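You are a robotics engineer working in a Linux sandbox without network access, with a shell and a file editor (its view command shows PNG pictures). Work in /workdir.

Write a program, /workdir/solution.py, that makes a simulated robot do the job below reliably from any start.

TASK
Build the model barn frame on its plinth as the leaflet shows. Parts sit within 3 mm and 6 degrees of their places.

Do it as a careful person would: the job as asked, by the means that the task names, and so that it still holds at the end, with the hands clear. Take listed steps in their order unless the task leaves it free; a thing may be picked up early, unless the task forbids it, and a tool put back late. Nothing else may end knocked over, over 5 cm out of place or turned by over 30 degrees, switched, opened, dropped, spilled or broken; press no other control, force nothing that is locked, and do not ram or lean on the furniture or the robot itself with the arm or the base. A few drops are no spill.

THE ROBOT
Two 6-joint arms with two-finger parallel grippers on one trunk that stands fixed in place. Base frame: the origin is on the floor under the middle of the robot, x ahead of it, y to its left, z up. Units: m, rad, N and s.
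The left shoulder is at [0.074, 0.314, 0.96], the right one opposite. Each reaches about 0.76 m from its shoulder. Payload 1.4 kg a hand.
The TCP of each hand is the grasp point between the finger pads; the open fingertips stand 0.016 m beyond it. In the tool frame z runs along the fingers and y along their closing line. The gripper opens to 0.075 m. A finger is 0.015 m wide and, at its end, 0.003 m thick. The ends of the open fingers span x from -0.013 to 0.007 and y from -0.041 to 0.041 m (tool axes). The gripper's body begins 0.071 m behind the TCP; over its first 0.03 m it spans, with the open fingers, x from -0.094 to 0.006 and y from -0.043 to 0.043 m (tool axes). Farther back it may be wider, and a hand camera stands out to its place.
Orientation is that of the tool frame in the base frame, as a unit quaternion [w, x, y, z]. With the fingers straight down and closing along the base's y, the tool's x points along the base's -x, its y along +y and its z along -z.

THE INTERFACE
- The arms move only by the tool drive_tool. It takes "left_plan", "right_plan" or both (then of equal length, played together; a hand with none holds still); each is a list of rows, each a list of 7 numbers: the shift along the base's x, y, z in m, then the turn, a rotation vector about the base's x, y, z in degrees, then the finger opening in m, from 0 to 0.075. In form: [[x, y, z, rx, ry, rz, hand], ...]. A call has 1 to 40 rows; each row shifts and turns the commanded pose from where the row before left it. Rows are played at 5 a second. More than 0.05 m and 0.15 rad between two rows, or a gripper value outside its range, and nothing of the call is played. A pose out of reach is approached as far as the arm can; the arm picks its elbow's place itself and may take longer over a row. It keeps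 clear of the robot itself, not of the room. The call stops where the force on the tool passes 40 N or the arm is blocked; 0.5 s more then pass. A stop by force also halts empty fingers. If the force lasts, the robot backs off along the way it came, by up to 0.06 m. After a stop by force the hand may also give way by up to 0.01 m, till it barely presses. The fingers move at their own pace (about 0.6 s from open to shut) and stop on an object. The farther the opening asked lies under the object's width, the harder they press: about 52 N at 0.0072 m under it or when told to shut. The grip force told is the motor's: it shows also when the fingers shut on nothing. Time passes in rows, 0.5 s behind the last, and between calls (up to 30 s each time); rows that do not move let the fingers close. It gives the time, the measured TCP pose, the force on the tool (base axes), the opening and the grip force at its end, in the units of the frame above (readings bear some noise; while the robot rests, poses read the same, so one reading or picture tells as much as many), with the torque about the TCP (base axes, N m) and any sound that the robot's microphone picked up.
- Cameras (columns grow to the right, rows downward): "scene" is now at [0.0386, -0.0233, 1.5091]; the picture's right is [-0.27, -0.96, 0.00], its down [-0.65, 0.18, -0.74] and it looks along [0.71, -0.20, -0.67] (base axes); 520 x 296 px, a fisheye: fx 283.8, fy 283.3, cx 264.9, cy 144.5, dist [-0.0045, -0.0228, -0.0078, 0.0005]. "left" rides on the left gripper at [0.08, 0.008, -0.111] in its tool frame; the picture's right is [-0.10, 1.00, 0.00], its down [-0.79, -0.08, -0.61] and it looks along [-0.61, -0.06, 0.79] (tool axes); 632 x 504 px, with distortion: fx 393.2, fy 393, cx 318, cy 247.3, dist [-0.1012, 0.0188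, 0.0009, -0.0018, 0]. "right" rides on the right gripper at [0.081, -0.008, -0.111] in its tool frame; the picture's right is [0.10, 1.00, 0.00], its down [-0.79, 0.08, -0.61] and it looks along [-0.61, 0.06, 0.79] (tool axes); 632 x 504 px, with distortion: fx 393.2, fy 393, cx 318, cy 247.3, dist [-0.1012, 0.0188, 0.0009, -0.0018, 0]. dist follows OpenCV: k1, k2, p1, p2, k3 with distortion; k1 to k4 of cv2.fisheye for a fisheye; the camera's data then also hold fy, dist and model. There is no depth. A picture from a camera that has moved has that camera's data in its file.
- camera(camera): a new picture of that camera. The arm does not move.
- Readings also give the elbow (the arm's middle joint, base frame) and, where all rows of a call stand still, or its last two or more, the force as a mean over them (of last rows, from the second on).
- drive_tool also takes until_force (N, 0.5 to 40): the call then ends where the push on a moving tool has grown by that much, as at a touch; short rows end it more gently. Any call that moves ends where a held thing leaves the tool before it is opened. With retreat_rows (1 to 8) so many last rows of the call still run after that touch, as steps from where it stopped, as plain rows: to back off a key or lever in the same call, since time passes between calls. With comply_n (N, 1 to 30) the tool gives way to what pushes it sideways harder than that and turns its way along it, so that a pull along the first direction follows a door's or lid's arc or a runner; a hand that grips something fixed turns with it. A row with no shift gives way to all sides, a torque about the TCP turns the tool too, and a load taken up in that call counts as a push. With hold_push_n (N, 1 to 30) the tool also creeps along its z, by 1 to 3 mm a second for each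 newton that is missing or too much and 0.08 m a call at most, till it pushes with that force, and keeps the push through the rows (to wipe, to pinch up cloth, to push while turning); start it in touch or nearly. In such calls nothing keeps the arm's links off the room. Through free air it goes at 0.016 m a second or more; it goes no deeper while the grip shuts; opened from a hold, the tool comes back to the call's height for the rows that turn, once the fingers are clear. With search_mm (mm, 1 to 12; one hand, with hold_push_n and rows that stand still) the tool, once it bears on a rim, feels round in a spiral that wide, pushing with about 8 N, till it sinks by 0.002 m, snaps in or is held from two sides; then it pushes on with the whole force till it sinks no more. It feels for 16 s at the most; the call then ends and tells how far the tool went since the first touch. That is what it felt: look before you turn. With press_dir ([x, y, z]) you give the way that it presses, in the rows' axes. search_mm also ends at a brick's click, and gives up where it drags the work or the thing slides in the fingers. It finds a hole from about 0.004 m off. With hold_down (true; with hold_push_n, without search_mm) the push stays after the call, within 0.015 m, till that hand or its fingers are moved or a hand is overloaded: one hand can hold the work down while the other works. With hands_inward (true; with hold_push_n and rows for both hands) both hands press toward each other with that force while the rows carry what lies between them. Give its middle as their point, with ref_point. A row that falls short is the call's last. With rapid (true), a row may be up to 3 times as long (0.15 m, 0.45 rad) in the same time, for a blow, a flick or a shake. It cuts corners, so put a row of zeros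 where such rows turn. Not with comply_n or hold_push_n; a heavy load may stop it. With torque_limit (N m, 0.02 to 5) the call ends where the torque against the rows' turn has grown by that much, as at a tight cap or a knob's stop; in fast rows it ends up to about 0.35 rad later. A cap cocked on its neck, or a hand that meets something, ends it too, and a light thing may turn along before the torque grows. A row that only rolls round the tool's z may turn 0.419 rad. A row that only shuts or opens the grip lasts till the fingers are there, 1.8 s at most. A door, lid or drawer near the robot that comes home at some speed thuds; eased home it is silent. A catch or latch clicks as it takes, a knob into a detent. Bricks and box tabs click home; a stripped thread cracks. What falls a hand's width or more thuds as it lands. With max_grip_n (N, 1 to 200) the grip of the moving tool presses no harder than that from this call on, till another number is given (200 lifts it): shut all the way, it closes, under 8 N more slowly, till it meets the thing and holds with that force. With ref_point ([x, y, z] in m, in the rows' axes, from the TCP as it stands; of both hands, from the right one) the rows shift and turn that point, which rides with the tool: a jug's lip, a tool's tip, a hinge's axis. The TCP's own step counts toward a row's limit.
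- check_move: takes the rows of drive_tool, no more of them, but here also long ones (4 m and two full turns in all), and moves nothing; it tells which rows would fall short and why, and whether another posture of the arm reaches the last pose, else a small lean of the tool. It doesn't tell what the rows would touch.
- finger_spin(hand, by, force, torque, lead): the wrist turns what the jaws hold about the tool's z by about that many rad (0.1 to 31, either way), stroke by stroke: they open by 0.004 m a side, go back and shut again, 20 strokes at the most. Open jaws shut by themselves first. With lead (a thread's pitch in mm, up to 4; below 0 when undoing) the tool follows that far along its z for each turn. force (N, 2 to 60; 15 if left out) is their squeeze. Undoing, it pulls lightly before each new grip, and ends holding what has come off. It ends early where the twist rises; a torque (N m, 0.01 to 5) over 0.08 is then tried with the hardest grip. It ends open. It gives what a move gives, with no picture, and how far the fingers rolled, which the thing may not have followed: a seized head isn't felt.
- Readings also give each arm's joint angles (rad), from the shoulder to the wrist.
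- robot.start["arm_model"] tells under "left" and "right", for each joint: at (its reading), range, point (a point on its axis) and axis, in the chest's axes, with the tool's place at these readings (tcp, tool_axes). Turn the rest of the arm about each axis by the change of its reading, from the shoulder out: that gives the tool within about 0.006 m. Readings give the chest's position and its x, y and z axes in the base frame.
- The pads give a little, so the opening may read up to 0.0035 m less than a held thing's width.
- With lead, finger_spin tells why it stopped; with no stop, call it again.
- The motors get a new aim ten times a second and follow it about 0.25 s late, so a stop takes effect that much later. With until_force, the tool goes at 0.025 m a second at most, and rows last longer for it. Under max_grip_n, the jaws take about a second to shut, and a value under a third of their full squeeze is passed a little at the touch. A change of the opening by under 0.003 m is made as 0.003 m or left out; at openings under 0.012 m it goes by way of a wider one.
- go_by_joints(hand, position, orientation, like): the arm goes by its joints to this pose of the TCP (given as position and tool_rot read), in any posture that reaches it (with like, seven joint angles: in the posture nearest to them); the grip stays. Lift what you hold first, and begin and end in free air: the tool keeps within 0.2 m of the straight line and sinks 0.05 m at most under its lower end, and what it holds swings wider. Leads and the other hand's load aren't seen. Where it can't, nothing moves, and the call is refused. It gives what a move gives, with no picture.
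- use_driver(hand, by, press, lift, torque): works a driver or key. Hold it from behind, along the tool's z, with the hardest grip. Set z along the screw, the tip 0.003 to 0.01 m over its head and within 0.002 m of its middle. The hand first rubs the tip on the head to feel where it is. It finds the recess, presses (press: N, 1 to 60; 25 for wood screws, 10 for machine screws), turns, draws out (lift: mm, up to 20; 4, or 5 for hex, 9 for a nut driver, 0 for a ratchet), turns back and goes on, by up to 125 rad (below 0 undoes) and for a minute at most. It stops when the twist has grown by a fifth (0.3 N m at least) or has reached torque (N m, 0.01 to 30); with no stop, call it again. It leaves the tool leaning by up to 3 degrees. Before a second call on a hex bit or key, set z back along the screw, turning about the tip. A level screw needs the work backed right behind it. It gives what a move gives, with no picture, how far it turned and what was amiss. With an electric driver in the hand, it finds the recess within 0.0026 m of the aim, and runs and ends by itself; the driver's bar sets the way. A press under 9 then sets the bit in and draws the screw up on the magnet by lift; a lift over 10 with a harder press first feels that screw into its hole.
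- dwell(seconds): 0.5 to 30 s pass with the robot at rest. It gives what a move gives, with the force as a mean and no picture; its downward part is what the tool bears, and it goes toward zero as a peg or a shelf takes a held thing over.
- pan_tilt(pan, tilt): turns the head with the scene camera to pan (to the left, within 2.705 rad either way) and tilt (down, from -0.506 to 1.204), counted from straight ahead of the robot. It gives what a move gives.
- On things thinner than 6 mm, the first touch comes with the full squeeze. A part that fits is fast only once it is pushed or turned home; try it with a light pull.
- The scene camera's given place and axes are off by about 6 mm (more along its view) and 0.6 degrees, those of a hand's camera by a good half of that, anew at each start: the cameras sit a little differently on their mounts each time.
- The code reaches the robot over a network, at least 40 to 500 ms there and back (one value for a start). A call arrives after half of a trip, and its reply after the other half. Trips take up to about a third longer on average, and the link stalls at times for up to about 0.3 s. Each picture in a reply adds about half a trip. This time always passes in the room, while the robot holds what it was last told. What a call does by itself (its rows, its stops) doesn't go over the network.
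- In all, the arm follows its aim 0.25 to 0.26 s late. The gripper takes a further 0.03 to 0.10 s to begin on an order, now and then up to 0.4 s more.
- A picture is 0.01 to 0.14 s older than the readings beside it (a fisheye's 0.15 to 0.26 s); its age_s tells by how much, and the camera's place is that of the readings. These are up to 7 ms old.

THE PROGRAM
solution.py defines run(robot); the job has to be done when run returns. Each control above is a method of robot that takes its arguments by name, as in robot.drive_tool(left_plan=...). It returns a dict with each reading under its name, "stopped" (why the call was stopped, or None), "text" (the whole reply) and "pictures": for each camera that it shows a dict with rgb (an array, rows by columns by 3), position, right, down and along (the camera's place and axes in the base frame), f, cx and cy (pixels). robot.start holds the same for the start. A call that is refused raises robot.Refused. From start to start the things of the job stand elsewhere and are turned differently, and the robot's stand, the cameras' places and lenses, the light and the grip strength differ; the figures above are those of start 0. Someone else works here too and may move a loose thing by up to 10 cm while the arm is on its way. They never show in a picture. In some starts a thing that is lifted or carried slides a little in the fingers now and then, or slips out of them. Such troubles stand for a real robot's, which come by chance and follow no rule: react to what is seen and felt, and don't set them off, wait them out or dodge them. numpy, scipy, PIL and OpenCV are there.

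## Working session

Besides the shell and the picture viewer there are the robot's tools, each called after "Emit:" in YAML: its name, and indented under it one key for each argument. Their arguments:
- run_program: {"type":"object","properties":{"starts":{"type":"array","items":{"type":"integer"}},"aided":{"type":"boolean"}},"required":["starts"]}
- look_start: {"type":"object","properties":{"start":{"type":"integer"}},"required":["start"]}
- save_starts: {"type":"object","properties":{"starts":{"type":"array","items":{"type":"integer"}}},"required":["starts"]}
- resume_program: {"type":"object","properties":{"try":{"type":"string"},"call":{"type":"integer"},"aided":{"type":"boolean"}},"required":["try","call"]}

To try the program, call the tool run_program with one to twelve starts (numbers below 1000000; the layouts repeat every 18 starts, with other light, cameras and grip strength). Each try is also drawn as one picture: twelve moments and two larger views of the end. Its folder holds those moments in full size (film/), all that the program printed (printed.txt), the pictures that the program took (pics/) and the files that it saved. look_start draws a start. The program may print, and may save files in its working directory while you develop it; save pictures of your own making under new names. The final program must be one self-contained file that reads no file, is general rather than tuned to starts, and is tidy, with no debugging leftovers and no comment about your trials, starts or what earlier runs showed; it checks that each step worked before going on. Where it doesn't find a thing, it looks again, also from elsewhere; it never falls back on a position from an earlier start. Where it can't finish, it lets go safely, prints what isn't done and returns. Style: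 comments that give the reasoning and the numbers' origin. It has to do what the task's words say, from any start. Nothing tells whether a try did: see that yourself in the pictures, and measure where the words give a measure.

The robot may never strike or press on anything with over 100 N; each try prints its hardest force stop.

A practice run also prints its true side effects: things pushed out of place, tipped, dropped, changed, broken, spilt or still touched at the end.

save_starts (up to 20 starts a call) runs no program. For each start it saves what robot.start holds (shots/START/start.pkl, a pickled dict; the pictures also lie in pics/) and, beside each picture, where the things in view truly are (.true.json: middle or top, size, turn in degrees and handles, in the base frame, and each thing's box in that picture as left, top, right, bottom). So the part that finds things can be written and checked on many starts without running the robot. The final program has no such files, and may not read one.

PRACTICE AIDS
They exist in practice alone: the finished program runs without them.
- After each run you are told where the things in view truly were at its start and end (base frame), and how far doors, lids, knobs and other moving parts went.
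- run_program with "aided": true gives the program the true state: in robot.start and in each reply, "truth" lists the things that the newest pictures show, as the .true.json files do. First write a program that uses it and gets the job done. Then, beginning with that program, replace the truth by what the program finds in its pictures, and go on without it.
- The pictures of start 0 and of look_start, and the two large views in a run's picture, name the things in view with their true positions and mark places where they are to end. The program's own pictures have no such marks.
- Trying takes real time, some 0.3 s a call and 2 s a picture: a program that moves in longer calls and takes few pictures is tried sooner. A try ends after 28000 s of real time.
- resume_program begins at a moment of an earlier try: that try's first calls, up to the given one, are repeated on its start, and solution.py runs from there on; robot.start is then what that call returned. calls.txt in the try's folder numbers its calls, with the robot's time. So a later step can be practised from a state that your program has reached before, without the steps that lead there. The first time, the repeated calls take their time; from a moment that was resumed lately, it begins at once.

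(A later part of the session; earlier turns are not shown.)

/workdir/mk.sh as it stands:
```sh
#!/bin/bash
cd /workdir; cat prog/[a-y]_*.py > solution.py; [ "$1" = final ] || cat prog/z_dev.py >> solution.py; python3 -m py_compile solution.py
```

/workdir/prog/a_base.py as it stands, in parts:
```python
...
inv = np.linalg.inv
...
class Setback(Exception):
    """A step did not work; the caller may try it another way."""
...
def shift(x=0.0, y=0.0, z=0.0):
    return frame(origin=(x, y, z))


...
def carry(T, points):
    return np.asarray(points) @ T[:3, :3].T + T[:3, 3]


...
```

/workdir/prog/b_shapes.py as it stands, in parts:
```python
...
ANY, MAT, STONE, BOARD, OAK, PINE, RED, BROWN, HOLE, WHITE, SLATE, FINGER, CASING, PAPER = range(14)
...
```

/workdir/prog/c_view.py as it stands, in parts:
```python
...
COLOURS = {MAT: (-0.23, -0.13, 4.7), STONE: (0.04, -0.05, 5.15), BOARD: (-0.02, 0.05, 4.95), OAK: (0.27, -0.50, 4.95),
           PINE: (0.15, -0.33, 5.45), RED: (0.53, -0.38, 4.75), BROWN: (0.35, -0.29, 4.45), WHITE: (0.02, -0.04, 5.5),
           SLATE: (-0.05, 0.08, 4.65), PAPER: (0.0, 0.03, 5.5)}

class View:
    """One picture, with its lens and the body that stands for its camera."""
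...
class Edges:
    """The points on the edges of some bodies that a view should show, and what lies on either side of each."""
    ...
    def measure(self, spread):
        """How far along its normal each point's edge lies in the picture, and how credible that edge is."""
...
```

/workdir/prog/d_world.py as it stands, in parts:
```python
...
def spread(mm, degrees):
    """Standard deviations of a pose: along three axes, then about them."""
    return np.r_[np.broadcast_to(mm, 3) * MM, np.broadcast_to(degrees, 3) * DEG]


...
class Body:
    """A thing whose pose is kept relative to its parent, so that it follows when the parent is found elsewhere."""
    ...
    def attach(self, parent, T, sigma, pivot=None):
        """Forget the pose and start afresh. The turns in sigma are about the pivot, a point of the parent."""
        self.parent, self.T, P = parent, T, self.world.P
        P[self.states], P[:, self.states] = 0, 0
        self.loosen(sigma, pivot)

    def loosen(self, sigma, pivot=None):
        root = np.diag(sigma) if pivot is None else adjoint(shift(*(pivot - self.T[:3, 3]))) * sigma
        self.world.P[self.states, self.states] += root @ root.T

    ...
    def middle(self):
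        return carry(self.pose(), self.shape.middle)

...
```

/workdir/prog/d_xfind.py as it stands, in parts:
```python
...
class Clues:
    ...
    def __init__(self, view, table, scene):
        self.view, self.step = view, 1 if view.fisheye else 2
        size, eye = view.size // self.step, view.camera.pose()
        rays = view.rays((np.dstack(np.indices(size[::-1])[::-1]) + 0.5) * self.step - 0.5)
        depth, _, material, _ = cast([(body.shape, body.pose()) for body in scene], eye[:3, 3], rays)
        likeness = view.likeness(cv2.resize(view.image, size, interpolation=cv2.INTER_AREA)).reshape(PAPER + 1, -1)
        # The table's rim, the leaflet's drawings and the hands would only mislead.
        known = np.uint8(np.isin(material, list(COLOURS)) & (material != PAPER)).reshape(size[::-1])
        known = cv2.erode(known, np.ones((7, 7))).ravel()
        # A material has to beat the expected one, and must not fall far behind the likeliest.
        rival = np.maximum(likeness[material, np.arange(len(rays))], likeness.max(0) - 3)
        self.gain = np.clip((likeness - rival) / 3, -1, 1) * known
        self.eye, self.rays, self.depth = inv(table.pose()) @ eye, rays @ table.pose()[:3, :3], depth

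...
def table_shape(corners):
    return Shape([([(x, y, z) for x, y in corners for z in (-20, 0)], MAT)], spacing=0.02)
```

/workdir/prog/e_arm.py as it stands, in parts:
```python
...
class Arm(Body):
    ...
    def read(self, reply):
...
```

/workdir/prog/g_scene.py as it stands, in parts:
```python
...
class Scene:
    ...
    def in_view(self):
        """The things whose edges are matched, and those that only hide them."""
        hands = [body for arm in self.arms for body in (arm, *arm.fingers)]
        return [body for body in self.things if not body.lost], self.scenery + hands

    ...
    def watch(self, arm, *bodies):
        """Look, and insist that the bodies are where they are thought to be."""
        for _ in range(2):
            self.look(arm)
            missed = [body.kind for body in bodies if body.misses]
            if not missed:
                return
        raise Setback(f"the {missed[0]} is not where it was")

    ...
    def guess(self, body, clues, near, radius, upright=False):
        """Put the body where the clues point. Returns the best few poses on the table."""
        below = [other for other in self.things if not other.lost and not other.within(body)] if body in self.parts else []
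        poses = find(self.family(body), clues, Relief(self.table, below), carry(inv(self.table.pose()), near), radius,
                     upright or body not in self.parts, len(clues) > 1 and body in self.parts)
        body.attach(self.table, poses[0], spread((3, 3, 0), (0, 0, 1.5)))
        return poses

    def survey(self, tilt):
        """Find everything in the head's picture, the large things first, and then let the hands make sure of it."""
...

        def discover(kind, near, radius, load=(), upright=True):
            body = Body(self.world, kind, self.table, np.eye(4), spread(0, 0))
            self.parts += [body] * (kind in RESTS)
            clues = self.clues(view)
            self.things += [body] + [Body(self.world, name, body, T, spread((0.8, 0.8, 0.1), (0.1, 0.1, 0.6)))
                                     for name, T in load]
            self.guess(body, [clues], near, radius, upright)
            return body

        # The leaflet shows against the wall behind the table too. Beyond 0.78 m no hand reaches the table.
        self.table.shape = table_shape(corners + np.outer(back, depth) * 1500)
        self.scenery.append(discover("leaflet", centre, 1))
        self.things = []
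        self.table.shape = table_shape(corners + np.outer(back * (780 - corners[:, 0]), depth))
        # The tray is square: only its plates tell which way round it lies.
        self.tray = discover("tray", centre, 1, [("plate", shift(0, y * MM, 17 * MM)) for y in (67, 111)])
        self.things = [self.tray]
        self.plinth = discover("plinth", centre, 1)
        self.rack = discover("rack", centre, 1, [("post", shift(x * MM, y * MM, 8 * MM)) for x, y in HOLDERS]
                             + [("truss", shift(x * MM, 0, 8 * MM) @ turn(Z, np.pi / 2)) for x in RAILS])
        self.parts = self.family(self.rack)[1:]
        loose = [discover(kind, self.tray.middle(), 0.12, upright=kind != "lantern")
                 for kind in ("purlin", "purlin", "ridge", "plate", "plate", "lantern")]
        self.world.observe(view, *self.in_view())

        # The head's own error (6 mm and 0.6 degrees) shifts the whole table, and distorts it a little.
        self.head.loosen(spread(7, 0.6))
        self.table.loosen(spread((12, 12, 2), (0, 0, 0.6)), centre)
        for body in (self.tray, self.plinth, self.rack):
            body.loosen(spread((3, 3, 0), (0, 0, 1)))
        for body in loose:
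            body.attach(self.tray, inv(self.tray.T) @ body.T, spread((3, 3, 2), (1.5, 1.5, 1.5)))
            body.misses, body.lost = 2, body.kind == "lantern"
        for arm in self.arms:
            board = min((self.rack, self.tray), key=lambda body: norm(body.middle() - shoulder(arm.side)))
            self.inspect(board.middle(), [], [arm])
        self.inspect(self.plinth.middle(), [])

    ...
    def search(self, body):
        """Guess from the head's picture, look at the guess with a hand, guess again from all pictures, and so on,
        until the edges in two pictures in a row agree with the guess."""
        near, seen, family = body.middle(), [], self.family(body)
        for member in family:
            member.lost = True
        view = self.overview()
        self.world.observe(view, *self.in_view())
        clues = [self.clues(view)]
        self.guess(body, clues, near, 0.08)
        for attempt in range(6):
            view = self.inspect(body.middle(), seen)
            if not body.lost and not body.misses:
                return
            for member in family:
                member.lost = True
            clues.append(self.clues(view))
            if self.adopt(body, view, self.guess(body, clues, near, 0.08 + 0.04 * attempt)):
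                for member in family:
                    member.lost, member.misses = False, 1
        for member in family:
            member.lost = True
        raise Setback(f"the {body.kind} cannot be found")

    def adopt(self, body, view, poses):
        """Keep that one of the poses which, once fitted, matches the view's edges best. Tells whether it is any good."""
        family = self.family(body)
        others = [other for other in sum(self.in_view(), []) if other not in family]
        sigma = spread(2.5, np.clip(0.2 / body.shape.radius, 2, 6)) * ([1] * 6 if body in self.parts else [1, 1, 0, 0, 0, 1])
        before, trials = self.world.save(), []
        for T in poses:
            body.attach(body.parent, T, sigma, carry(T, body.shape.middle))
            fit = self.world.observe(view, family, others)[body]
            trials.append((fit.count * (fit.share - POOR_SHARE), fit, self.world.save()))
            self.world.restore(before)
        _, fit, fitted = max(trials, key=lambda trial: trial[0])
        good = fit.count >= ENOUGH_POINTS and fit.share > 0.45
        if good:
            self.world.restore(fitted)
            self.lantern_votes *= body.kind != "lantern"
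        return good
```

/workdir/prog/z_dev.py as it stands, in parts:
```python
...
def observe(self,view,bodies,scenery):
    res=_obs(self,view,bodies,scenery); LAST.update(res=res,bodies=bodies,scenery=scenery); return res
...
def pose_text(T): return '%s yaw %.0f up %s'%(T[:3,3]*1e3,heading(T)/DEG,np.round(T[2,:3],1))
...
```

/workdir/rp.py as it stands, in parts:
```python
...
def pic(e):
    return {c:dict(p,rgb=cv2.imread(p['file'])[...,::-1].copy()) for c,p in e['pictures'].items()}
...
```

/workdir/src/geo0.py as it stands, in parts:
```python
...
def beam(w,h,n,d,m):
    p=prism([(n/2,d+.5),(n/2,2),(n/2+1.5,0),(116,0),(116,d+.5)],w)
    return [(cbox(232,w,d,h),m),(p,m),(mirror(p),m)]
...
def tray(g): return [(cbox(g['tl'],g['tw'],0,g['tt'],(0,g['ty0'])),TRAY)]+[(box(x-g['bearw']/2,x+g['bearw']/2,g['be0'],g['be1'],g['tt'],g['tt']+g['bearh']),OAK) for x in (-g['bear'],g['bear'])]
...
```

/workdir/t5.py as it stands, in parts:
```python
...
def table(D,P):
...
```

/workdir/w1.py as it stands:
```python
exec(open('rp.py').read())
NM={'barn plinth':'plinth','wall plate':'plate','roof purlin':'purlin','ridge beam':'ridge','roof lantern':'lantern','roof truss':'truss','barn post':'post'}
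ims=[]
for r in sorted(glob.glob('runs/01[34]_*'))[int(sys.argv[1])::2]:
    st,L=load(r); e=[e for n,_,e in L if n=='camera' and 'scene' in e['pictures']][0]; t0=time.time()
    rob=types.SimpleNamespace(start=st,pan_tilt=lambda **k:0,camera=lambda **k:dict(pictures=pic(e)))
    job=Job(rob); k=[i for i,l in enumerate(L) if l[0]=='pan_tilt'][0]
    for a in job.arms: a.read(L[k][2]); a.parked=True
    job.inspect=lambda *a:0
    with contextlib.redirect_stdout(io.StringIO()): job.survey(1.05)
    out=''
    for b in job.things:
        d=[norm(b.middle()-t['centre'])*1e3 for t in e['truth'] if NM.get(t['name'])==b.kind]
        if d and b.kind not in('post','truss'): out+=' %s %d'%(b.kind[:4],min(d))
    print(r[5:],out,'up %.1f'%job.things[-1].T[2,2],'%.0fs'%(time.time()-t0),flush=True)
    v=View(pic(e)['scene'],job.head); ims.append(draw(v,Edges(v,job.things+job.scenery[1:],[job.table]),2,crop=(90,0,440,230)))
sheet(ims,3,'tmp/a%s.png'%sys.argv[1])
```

View /workdir/tmp/a0.png

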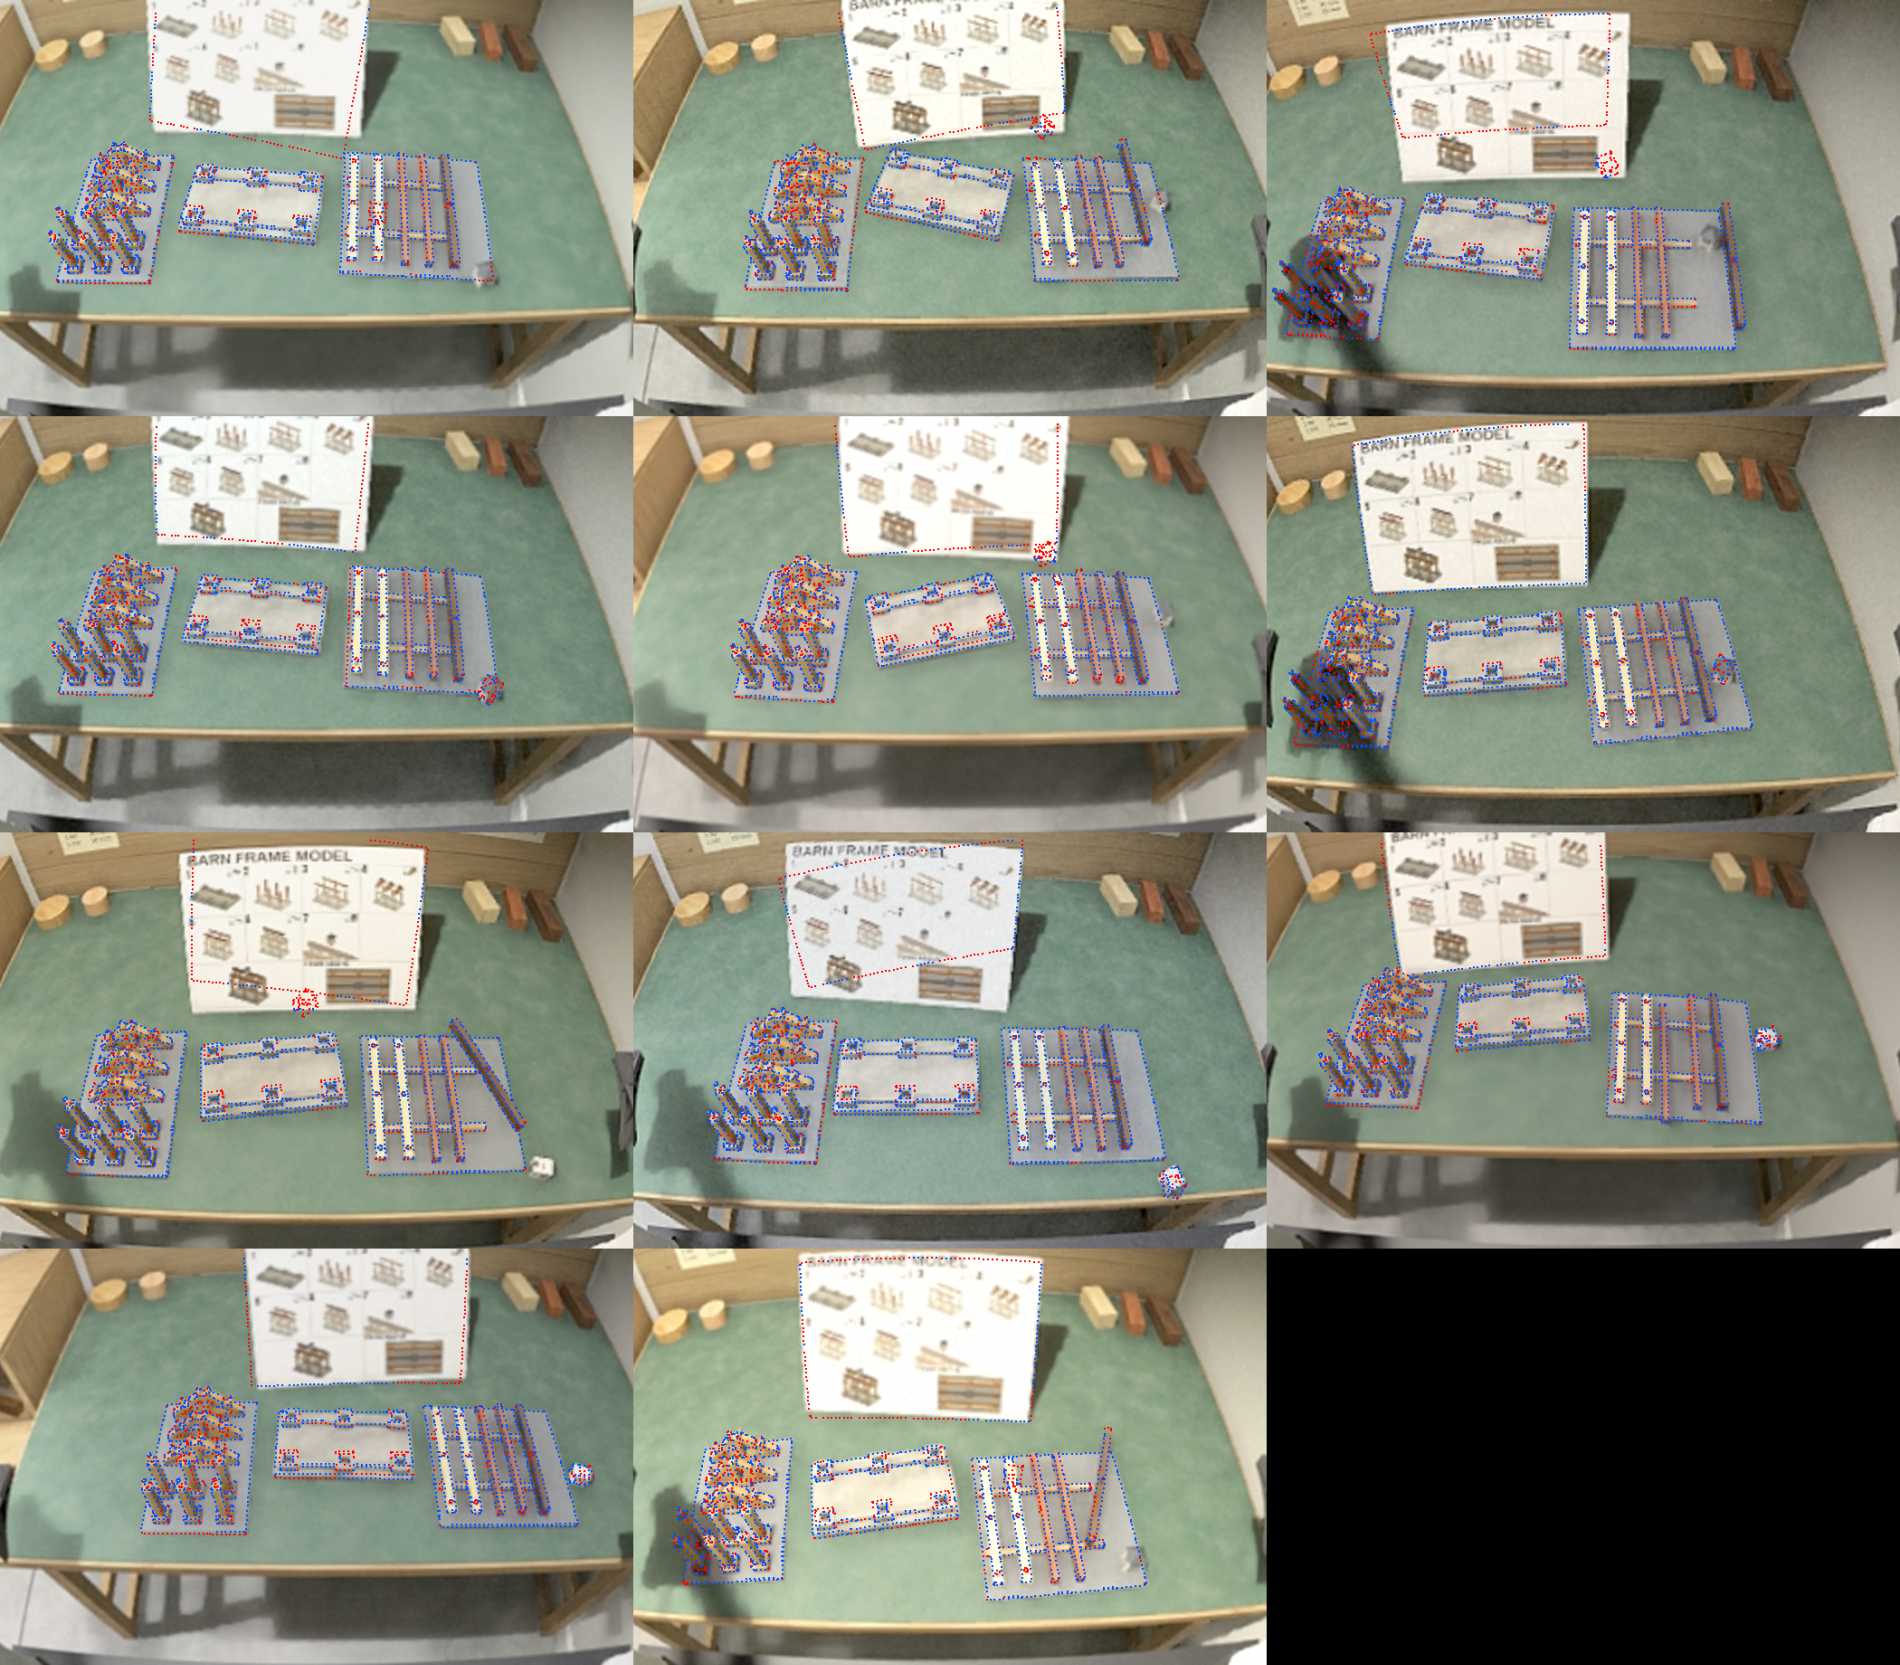

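```bash
cd /workdir; python3 - <<'EOF'
p='prog/g_scene.py'; s=open(p).read()
s=s.replace('''        self.scenery.append(discover("leaflet", centre, 1))
        self.things = []
''','''        leaflet = discover("leaflet", centre, 1)
        for mm in (50, 20, 5):
            leaflet.loosen(spread((mm, mm, 0), (0, 0, mm / 4)))
            self.world.observe(view, *self.in_view())
        self.things, self.scenery = [], [self.table, leaflet]
''')
open(p,'w').write(s)
p='prog/d_xfind.py'; s=open(p).read()
s=s.replace('''        likeness = view.likeness(cv2.resize(view.image, size, interpolation=cv2.INTER_AREA)).reshape(PAPER + 1, -1)
        # The table's rim, the leaflet's drawings and the hands would only mislead.
        known = np.uint8(np.isin(material, list(COLOURS)) & (material != PAPER)).reshape(size[::-1])
''','''        image = cv2.resize(view.image, size, interpolation=cv2.INTER_AREA)
        likeness = view.likeness(image).reshape(PAPER + 1, -1)
        # The table's rim, the leaflet's drawings, the hands and overexposed pine would only mislead.
        bleached = (material == PINE) & (image[..., 1].ravel() > 235)
        known = np.uint8(np.isin(material, list(COLOURS)) & (material != PAPER) & ~bleached).reshape(size[::-1])
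''')
open(p,'w').write(s)
EOF
(python3 w1.py 0 > tmp/o0 2>&1 &  python3 w1.py 1 > tmp/o1 2>&1; wait); cat tmp/o0 tmp/o1 | awk '{print $1,$(NF-3),$(NF-1)}' | tr '\n' ';'; python3 -c "
import cv2; cv2.imwrite('tmp/a.png',cv2.resize(cv2.imread('tmp/a0.png'),None,fx=.6,fy=.6,interpolation=cv2.INTER_AREA))"
```

```text
013_start0 204 0.1;013_start10 9 1.0;013_start16 232 0.1;013_start18 10 1.0;013_start21 5 1.0;013_start4 15 1.0;014_start11 19 0.1;014_start13 13 0.1;014_start2 9 0.1;014_start6 12 0.1;014_start8 14 1.0;013_start1 187 0.1;013_start14 337 0.1;013_start17 11 1.0;013_start19 248 0.1;013_start3 28 1.0;013_start9 11 1.0;014_start12 17 0.1;014_start15 10 0.1;014_start5 11 0.1;014_start7 8 0.1;
```

View /workdir/tmp/a.png

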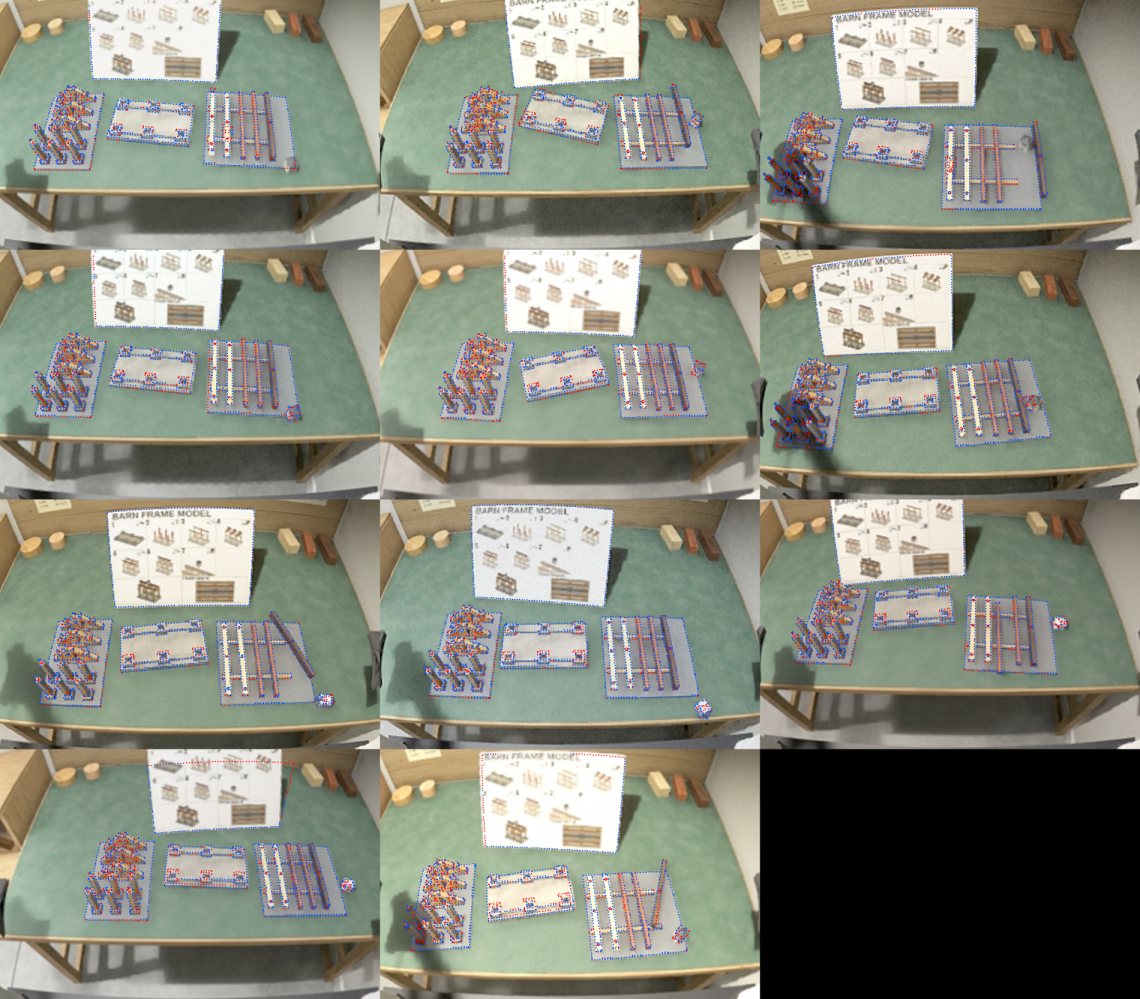

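```bash
cd /workdir; python3 - <<'EOF'
p='prog/g_scene.py'; s=open(p).read()
s=s.replace('''        for mm in (50, 20, 5):
            leaflet.loosen(spread((mm, mm, 0), (0, 0, mm / 4)))
            self.world.observe(view, *self.in_view())
''','''        for _ in range(2):
            self.adopt(leaflet, view, [leaflet.T] * 2, (1, 6, 16))
''')
s=s.replace('''        loose = [discover(kind, self.tray.middle(), 0.12, upright=kind != "lantern")
                 for kind in ("purlin", "purlin", "ridge", "plate", "plate", "lantern")]
        self.world.observe(view, *self.in_view())
''','''        beams = [discover(kind, self.tray.middle(), 0.12) for kind in ("purlin", "purlin", "ridge", "plate", "plate")]
        self.world.observe(view, *self.in_view())
''')
s=s.replace('''        for body in loose:
            body.attach(self.tray, inv(self.tray.T) @ body.T, spread((3, 3, 2), (1.5, 1.5, 1.5)))
            body.misses, body.lost = 2, body.kind == "lantern"
''','''        for beam in beams:
            beam.attach(self.tray, inv(self.tray.T) @ beam.T, spread((3, 3, 2), 1.5))
            beam.misses = 2
        # The grey lantern on the grey tray is too faint for the head, so it is left to be searched for.
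        lantern = Body(self.world, "lantern", self.tray, shift(y=-0.09), spread(0, 0))
        lantern.lost = True
        self.things.append(lantern)
        self.parts.append(lantern)
''')
s=s.replace("def discover(kind, near, radius, load=(), upright=True):","def discover(kind, near, radius, load=()):")
s=s.replace("self.guess(body, [clues], near, radius, upright)","self.guess(body, [clues], near, radius, upright=True)")
s=s.replace('''        self.guess(body, clues, near, 0.08)
        for attempt in range(6):''','''        if body not in self.parts:
            self.guess(body, clues, near, 0.1)
        for attempt in range(7):''')
s=s.replace("self.guess(body, clues, near, 0.08 + 0.04 * attempt)","self.guess(body, clues, near, 0.1 + 0.04 * attempt)")
s=s.replace("def adopt(self, body, view, poses):","def adopt(self, body, view, poses, scales=(1,)):")
s=s.replace('''        for T in poses:
            body.attach(body.parent, T, sigma, carry(T, body.shape.middle))''','''        for T, scale in itertools.product(poses, scales):
            body.attach(body.parent, T, np.minimum(sigma * scale, 0.25), carry(T, body.shape.middle))''')
s=s.replace('''        """Guess from the head's picture, look at the guess with a hand, guess again from all pictures, and so on,
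        until the edges in two pictures in a row agree with the guess."""''','''        """Look with the head and a hand, guess from all pictures so far, look at the guess from a new side, and so
        on, until the edges in two pictures in a row agree with the guess."""''')
open(p,'w').write(s)
EOF
./mk.sh; (python3 w1.py 0 > tmp/o0 2>&1 &  python3 w1.py 1 > tmp/o1 2>&1; wait); tail -n2 tmp/o0; python3 -c "
import cv2,numpy as np; a=[cv2.imread('tmp/a%d.png'%k) for k in (0,1)]; cv2.imwrite('tmp/a.png',cv2.resize(np.hstack(a),None,fx=.4,fy=.4,interpolation=cv2.INTER_AREA))"
```

```text
014_start6  plin 8 purl 15 purl 11 ridg 13 plat 11 plat 9 lant 75 up 1.0 6s
014_start8  plin 16 purl 11 purl 13 ridg 9 plat 14 plat 12 lant 106 up 1.0 6s
```

View /workdir/tmp/a.png

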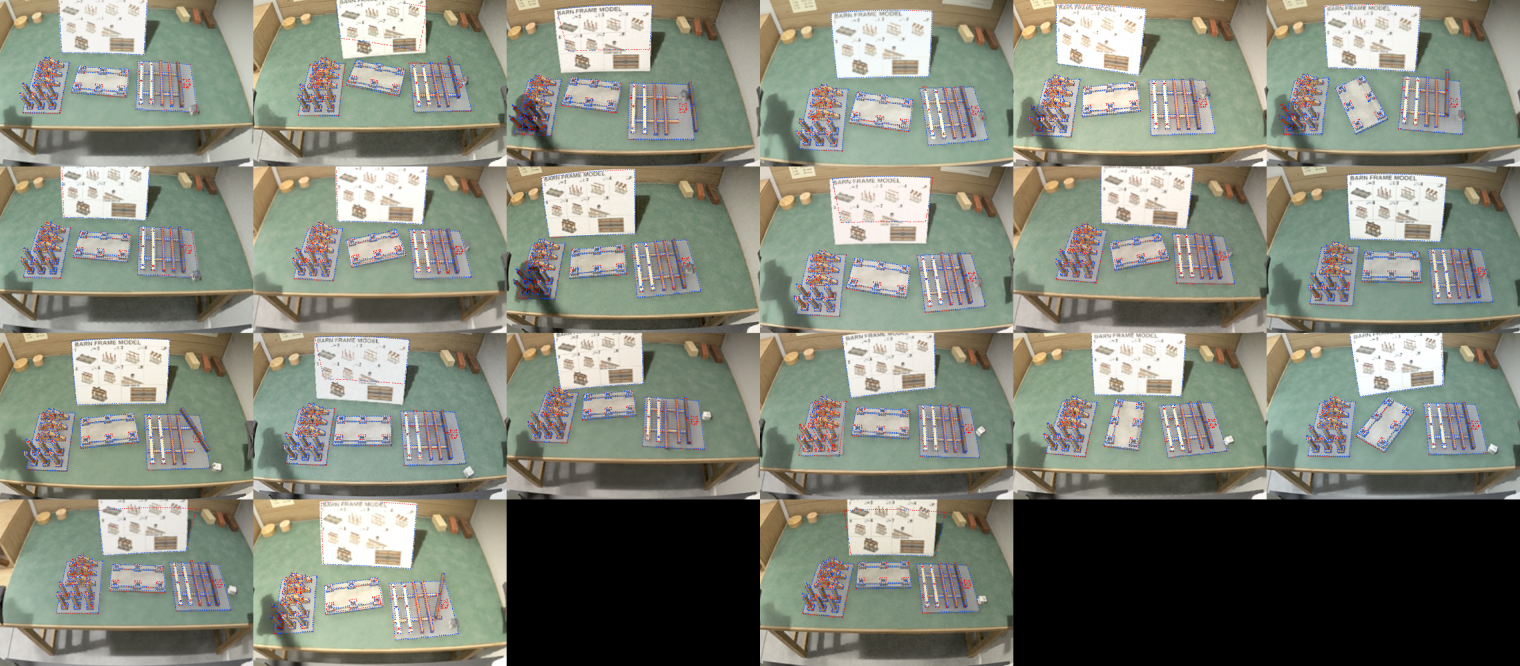

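```bash
cd /workdir; python3 - <<'EOF'
p='prog/g_scene.py'; s=open(p).read()
a=s.index("        # The leaflet shows against the wall"); b=s.index("        # The tray is square")
s=s[:a]+'''        # Beyond 0.78 m no hand reaches the table, and the things that lie there would only mislead.
        self.table.shape = table_shape(corners + np.outer(back * (780 - corners[:, 0]), depth))
        # The leaflet faces the robot from behind the work, and its outline is the plainest in the picture.
        leaflet = Body(self.world, "leaflet", self.table, np.eye(4), spread(0, 0))
        self.adopt(leaflet, view, [shift(x, centre[Y]) for x in np.arange(0.45, 0.85, 0.03)], (8, 16))
        if not self.adopt(leaflet, view, [leaflet.T], (1, 4)):
            raise Setback("the leaflet cannot be found")
        self.scenery.append(leaflet)
'''+s[b:]
open(p,'w').write(s)
p='w1.py'; s=open(p).read()
s=s.replace("with contextlib.redirect_stdout(io.StringIO()): job.survey(1.05)","with contextlib.redirect_stdout(io.StringIO()): job.survey(1.05)\n    lf=job.scenery[1]; v=View(pic(e)['scene'],job.head); print(pose_text(lf.T),Edges(v,[lf]).measure(.8)[1].mean().round(2),job.tray.T[0,3].round(2),end=' ')")
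open(p,'w').write(s)
EOF
./mk.sh; (python3 w1.py 0 > tmp/o0 2>&1 &  python3 w1.py 1 > tmp/o1 2>&1; wait); cut -c1-75 tmp/o0 tmp/o1; python3 -c "
import cv2,numpy as np; a=[cv2.imread('tmp/a%d.png'%k) for k in (0,1)]; cv2.imwrite('tmp/a.png',cv2.resize(np.hstack(a),None,fx=.4,fy=.4,interpolation=cv2.INTER_AREA))"
```

```text
[750.7 128.2   0. ] yaw -4 up [-0.  0.  1.] 0.81 0.55 013_start0  plin 10 p
[733.6 -27.5   0. ] yaw 6 up [-0.  0.  1.] 0.72 0.54 013_start10  plin 6 pu
[630.8 135.7   0. ] yaw 1 up [-0.  0.  1.] 0.7 0.42 013_start16  plin 14 pu
[759.5 116.8   0. ] yaw -4 up [-0. -0.  1.] 0.72 0.55 013_start18  plin 12 
[732.9  -0.6   0. ] yaw -3 up [ 0. -0.  1.] 0.75 0.55 013_start21  plin 11 
[647.2 205.4   0. ] yaw 2 up [-0.  0.  1.] 0.71 0.47 013_start4  plin 12 pu
[635.8  25.4   0. ] yaw 1 up [-0. -0.  1.] 0.91 0.44 014_start11  plin 16 p
[655.6 104.9   0. ] yaw -6 up [0. 0. 1.] 0.91 0.46 014_start13  plin 10 pur
[747.5 163.4   0. ] yaw 4 up [-0.  0.  1.] 0.93 0.53 014_start2  plin 6 pur
[744.8 -93.6   0. ] yaw 5 up [ 0. -0.  1.] 0.82 0.55 014_start6  plin 8 pur
[660.1  65.2   0. ] yaw -4 up [0. 0. 1.] 0.58 0.43 014_start8  plin 14 purl
[598.8  18.4   0. ] yaw 1 up [-0.  0.  1.] 0.77 0.41 013_start1  plin 2 pur
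[648.4 214.    0. ] yaw -12 up [-0. -0.  1.] 0.72 0.44 013_start14  plin 5 
[644.9 110.1   0. ] yaw -4 up [0. 0. 1.] 0.75 0.46 013_start17  plin 10 pur
[600.5  29.6   0. ] yaw 0 up [-0. -0.  1.] 0.89 0.41 013_start19  plin 9 pu
[710.8 -15.7   0. ] yaw -5 up [-0.  0.  1.] 0.93 0.52 013_start3  plin 14 p
[618.8  -8.3   0. ] yaw -2 up [ 0. -0.  1.] 0.88 0.43 013_start9  plin 11 p
[709.3 -35.9   0. ] yaw 9 up [ 0. -0.  1.] 0.95 0.49 014_start12  plin 11 p
[686.9  13.4   0. ] yaw -1 up [ 0. -0.  1.] 0.94 0.5 014_start15  plin 8 pu
[719.5 -46.    0. ] yaw 11 up [0. 0. 1.] 0.82 0.5 014_start5  plin 12 purl 
[732.3 -21.3   0. ] yaw -1 up [0. 0. 1.] 0.91 0.54 014_start7  plin 12 purl
```

View /workdir/tmp/a.png

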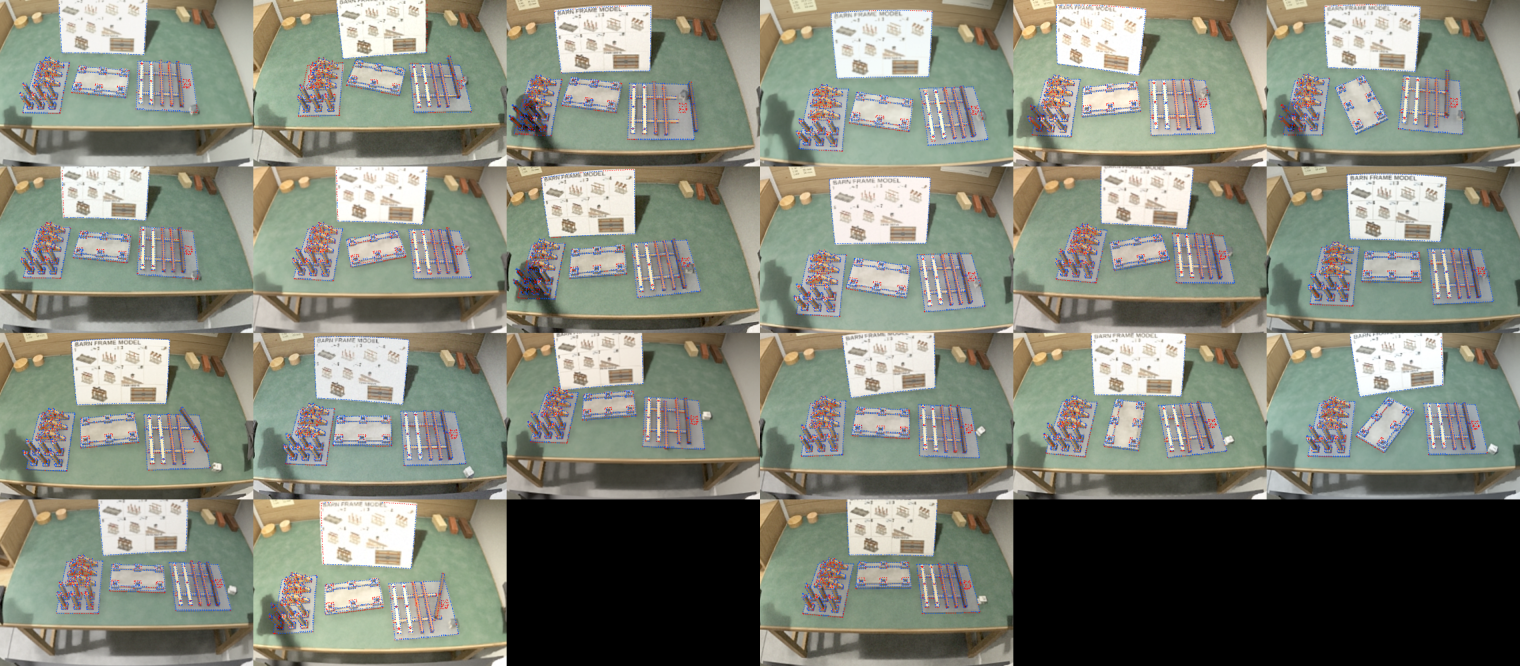

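```bash
cd /workdir; python3 - <<'EOF'
p='prog/c_view.py'; s=open(p).read()
s=s.replace("SLATE: (-0.05, 0.08, 4.65), PAPER: (0.0, 0.03, 5.5)}","SLATE: (-0.05, 0.08, 4.65)}")
open(p,'w').write(s)
p='prog/d_xfind.py'; s=open(p).read()
s=s.replace(" & (material != PAPER) & ~bleached"," & ~bleached")
open(p,'w').write(s)
EOF
./mk.sh
```

```text
(no output)
```

Emit:
run_program:
  starts: [0,5,16,2]
  aided: true

```text
start 0: the program ran to its end; ended at 74 s after 18 calls; force stops 0; side effects: none; picture: runs/015_start0/film.png
truly, at the start (base frame, m): barn plinth middle [0.561, 0.108, 0.755], turned -97.0 degrees; barn post middle [0.433, 0.42, 0.805], turned -90.0 degrees; barn post middle [0.433, 0.365, 0.805], turned -90.0 degrees; barn post middle [0.432, 0.31, 0.805], turned -90.0 degrees; barn post middle [0.481, 0.419, 0.805], turned -90.0 degrees; barn post middle [0.481, 0.364, 0.805], turned -90.0 degrees; barn post middle [0.48, 0.309, 0.805], turned -90.0 degrees; wall plate middle [0.547, -0.069, 0.762], turned -4.0 degrees; wall plate middle [0.544, -0.113, 0.762], turned -4.0 degrees; roof truss middle [0.545, 0.364, 0.782], turned -90.0 degrees; roof truss middle [0.6, 0.364, 0.782], turned -90.0 degrees; roof truss middle [0.655, 0.364, 0.782], turned -90.0 degrees; roof purlin middle [0.542, -0.155, 0.765], turned -4.0 degrees; roof purlin middle [0.539, -0.195, 0.765], turned -4.0 degrees; ridge beam middle [0.536, -0.235, 0.768], turned -4.0 degrees; roof lantern middle [0.404, -0.279, 0.772], turned 14.0 degrees
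truly, at the end (base frame, m): barn plinth middle [0.561, 0.108, 0.755], turned -97.0 degrees; barn post middle [0.433, 0.42, 0.805], turned -90.0 degrees; barn post middle [0.433, 0.365, 0.805], turned -90.0 degrees; barn post middle [0.432, 0.31, 0.805], turned -90.0 degrees; barn post middle [0.481, 0.419, 0.805], turned -90.0 degrees; barn post middle [0.481, 0.364, 0.805], turned -90.0 degrees; barn post middle [0.48, 0.309, 0.805], turned -90.0 degrees; wall plate middle [0.547, -0.069, 0.762], turned -4.0 degrees; wall plate middle [0.544, -0.113, 0.762], turned -4.0 degrees; roof truss middle [0.545, 0.364, 0.782], turned -90.0 degrees; roof truss middle [0.6, 0.364, 0.782], turned -90.0 degrees; roof truss middle [0.655, 0.364, 0.782], turned -90.0 degrees; roof purlin middle [0.542, -0.155, 0.765], turned -4.0 degrees; roof purlin middle [0.539, -0.195, 0.765], turned -4.0 degrees; ridge beam middle [0.536, -0.235, 0.768], turned -4.0 degrees; roof lantern middle [0.404, -0.279, 0.772], turned 14.0 degrees
FAIL error("OpenCV(4.12.0) /io/opencv/modules/imgproc/src/imgwarp.cpp:1703: error: (-215:Assertion failed) !_map1.empty() in function 'remap'\n") [('run', 1802), ('run', 1724), ('build', 1687), ('orient', 1681), ('confirm', 1623), ('g', 1779), ('verify', 1283), ('search', 1303), ('g', 1779), ('adopt', 1318), ('observe', 1751), ('observe', 640), ('measure', 479), ('<genexpr>', 479), ('sample', 366)]

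calls 18 pics 6 legs 0 cpu 10

start 5: the program ran to its end; ended at 51 s after 15 calls; force stops 0; side effects: none; picture: runs/015_start5/film.png
truly, at the start (base frame, m): barn plinth middle [0.508, 0.025, 0.755], turned 147.0 degrees; barn post middle [0.378, 0.315, 0.805], turned -90.0 degrees; barn post middle [0.378, 0.26, 0.805], turned -90.0 degrees; barn post middle [0.378, 0.205, 0.805], turned -90.0 degrees; barn post middle [0.426, 0.315, 0.805], turned -90.0 degrees; barn post middle [0.426, 0.26, 0.805], turned -90.0 degrees; barn post middle [0.426, 0.205, 0.805], turned -90.0 degrees; wall plate middle [0.49, -0.164, 0.762], turned 0.0 degrees; wall plate middle [0.49, -0.208, 0.762], turned 0.0 degrees; roof truss middle [0.49, 0.26, 0.782], turned -90.0 degrees; roof truss middle [0.545, 0.26, 0.782], turned -90.0 degrees; roof truss middle [0.6, 0.26, 0.782], turned -90.0 degrees; roof purlin middle [0.49, -0.25, 0.765], turned 0.0 degrees; roof purlin middle [0.49, -0.29, 0.765], turned 0.0 degrees; ridge beam middle [0.49, -0.331, 0.768], turned 0.0 degrees; roof lantern middle [0.372, -0.436, 0.754], turned 149.0 degrees
truly, at the end (base frame, m): barn plinth middle [0.508, 0.025, 0.755], turned 147.0 degrees; barn post middle [0.378, 0.315, 0.805], turned -90.0 degrees; barn post middle [0.378, 0.26, 0.805], turned -90.0 degrees; barn post middle [0.378, 0.205, 0.805], turned -90.0 degrees; barn post middle [0.426, 0.315, 0.805], turned -90.0 degrees; barn post middle [0.426, 0.26, 0.805], turned -90.0 degrees; barn post middle [0.426, 0.205, 0.805], turned -90.0 degrees; wall plate middle [0.49, -0.164, 0.762], turned 0.0 degrees; wall plate middle [0.49, -0.208, 0.762], turned 0.0 degrees; roof truss middle [0.49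, 0.26, 0.782], turned -90.0 degrees; roof truss middle [0.545, 0.26, 0.782], turned -90.0 degrees; roof truss middle [0.6, 0.26, 0.782], turned -90.0 degrees; roof purlin middle [0.49, -0.25, 0.765], turned 0.0 degrees; roof purlin middle [0.49, -0.29, 0.765], turned 0.0 degrees; ridge beam middle [0.49, -0.331, 0.768], turned 0.0 degrees; roof lantern middle [0.372, -0.436, 0.754], turned 149.0 degrees
FAIL error("OpenCV(4.12.0) /io/opencv/modules/imgproc/src/imgwarp.cpp:1703: error: (-215:Assertion failed) !_map1.empty() in function 'remap'\n") [('run', 1802), ('run', 1724), ('build', 1687), ('orient', 1681), ('confirm', 1623), ('g', 1779), ('verify', 1283), ('search', 1303), ('g', 1779), ('adopt', 1318), ('observe', 1751), ('observe', 640), ('measure', 479), ('<genexpr>', 479), ('sample', 366)]

calls 15 pics 6 legs 0 cpu 9

start 16: the program ran to its end; ended at 1103 s after 531 calls; force stops 1, the hardest at 40 N; side effects: none; picture: runs/015_start16/film.png
truly, at the start (base frame, m): barn plinth middle [0.494, 0.166, 0.755], turned -98.0 degrees; barn post middle [0.328, 0.465, 0.805], turned -90.0 degrees; barn post middle [0.328, 0.41, 0.805], turned -90.0 degrees; barn post middle [0.328, 0.355, 0.805], turned -90.0 degrees; barn post middle [0.376, 0.465, 0.805], turned -90.0 degrees; barn post middle [0.376, 0.41, 0.805], turned -90.0 degrees; barn post middle [0.376, 0.355, 0.805], turned -90.0 degrees; wall plate middle [0.422, -0.011, 0.762], turned -2.0 degrees; wall plate middle [0.421, -0.055, 0.762], turned -2.0 degrees; roof truss middle [0.44, 0.41, 0.782], turned -90.0 degrees; roof truss middle [0.495, 0.41, 0.782], turned -90.0 degrees; roof truss middle [0.55, 0.41, 0.782], turned -90.0 degrees; roof purlin middle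 [0.419, -0.097, 0.765], turned -2.0 degrees; roof purlin middle [0.418, -0.137, 0.765], turned -2.0 degrees; ridge beam middle [0.436, -0.262, 0.751], turned 178.0 degrees; roof lantern middle [0.477, -0.223, 0.772], turned 144.0 degrees
truly, at the end (base frame, m): barn plinth middle [0.353, 0.161, 0.755], turned -98.0 degrees; barn post middle [0.414, 0.249, 0.811], turned 82.0 degrees; barn post middle [0.401, 0.154, 0.811], turned 82.0 degrees; barn post middle [0.388, 0.059, 0.811], turned 82.0 degrees; barn post middle [0.319, 0.262, 0.811], turned 82.0 degrees; barn post middle [0.306, 0.167, 0.811], turned 82.0 degrees; barn post middle [0.293, 0.072, 0.811], turned 82.0 degrees; wall plate middle [0.401, 0.154, 0.855], turned -98.0 degrees; wall plate middle [0.306, 0.167, 0.855], turned -98.0 degrees; roof truss middle [0.34, 0.065, 0.894], turned 172.0 degrees; roof truss middle [0.354, 0.161, 0.894], turned 172.0 degrees; roof truss middle [0.367, 0.256, 0.894], turned 172.0 degrees; roof purlin middle [0.391, 0.157, 0.902], turned -98.0 degrees; roof purlin middle [0.316, 0.166, 0.902], turned 82.0 degrees; ridge beam middle [0.354, 0.161, 0.931], turned -98.0 degrees; roof lantern middle [0.354, 0.161, 0.957], turned -98.0 degrees
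!STOP 333 stopped in row 1 (left hand): the force on the tool passed its limit at 40 N (the readings are from 
Setback: the left arm stopped: stopped in row 1 (left hand): the force on the tool passed its limit at 40 N (t
!at 333
Setback: the fingers did not get round the purlin
!at 404
!verified 493 lantern [ 512.  -165.4  748.8] yaw 144 up [ 0. -0.  1.] (3.1s)
The frame is built.
calls 531 pics 195 legs 20 cpu 100

start 2: the program ran to its end; ended at 1764 s after 945 calls; force stops 0; side effects: none; picture: runs/015_start2/film.png
truly, at the start (base frame, m): barn plinth middle [0.612, 0.113, 0.755], turned -84.0 degrees; barn post middle [0.445, 0.422, 0.805], turned -91.0 degrees; barn post middle [0.444, 0.367, 0.805], turned -91.0 degrees; barn post middle [0.443, 0.312, 0.805], turned -91.0 degrees; barn post middle [0.493, 0.421, 0.805], turned -91.0 degrees; barn post middle [0.492, 0.366, 0.805], turned -91.0 degrees; barn post middle [0.491, 0.311, 0.805], turned -91.0 degrees; wall plate middle [0.53, -0.066, 0.762], turned -3.0 degrees; wall plate middle [0.527, -0.11, 0.762], turned -3.0 degrees; roof truss middle [0.556, 0.365, 0.782], turned -91.0 degrees; roof truss middle [0.611, 0.363, 0.782], turned -91.0 degrees; roof truss middle [0.666, 0.362, 0.782], turned -91.0 degrees; roof purlin middle [0.496, -0.137, 0.765], turned -3.0 degrees; roof purlin middle [0.522, -0.191, 0.765], turned -3.0 degrees; ridge beam middle [0.52, -0.232, 0.768], turned -3.0 degrees; roof lantern middle [0.552, -0.341, 0.754], turned -5.0 degrees
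truly, at the end (base frame, m): barn plinth middle [0.441, 0.113, 0.755], turned -91.0 degrees; barn post middle [0.491, 0.209, 0.811], turned -91.0 degrees; barn post middle [0.489, 0.113, 0.811], turned -91.0 degrees; barn post middle [0.487, 0.017, 0.811], turned -91.0 degrees; barn post middle [0.395, 0.21, 0.811], turned -91.0 degrees; barn post middle [0.393, 0.115, 0.811], turned 89.0 degrees; barn post middle [0.391, 0.018, 0.811], turned -91.0 degrees; wall plate middle [0.489, 0.112, 0.855], turned -91.0 degrees; wall plate middle [0.392, 0.114, 0.855], turned 89.0 degrees; roof truss middle [0.44, 0.017, 0.894], turned 179.0 degrees; roof truss middle [0.441, 0.113, 0.894], turned 179.0 degrees; roof truss middle [0.443, 0.209, 0.894], turned 179.0 degrees; roof purlin middle [0.479, 0.111, 0.902], turned -91.0 degrees; roof purlin middle [0.403, 0.111, 0.902], turned 89.0 degrees; ridge beam middle [0.441, 0.113, 0.931], turned 89.0 degrees; roof lantern middle [0.441, 0.113, 0.957], turned 89.0 degrees
Setback: the fingers did not get round the truss
!at 374
Setback: the plinth is not where it was
!at 481
Setback: the plinth is not where it was
!at 485
Setback: the plinth is not where it was
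!at 605
Setback: the plinth is not where it was
!at 622
Setback: the plinth is not where it was
!at 645
Setback: the plinth is not where it was
!at 659
Setback: the plinth is not where it was
!at 680
Setback: the plinth is not where it was
!at 694
Setback: the plinth is not where it was
!at 711
Setback: the plinth is not where it was
!at 745
Setback: the plinth is not where it was
!at 763
calls 945 pics 348 legs 33 cpu 161
```

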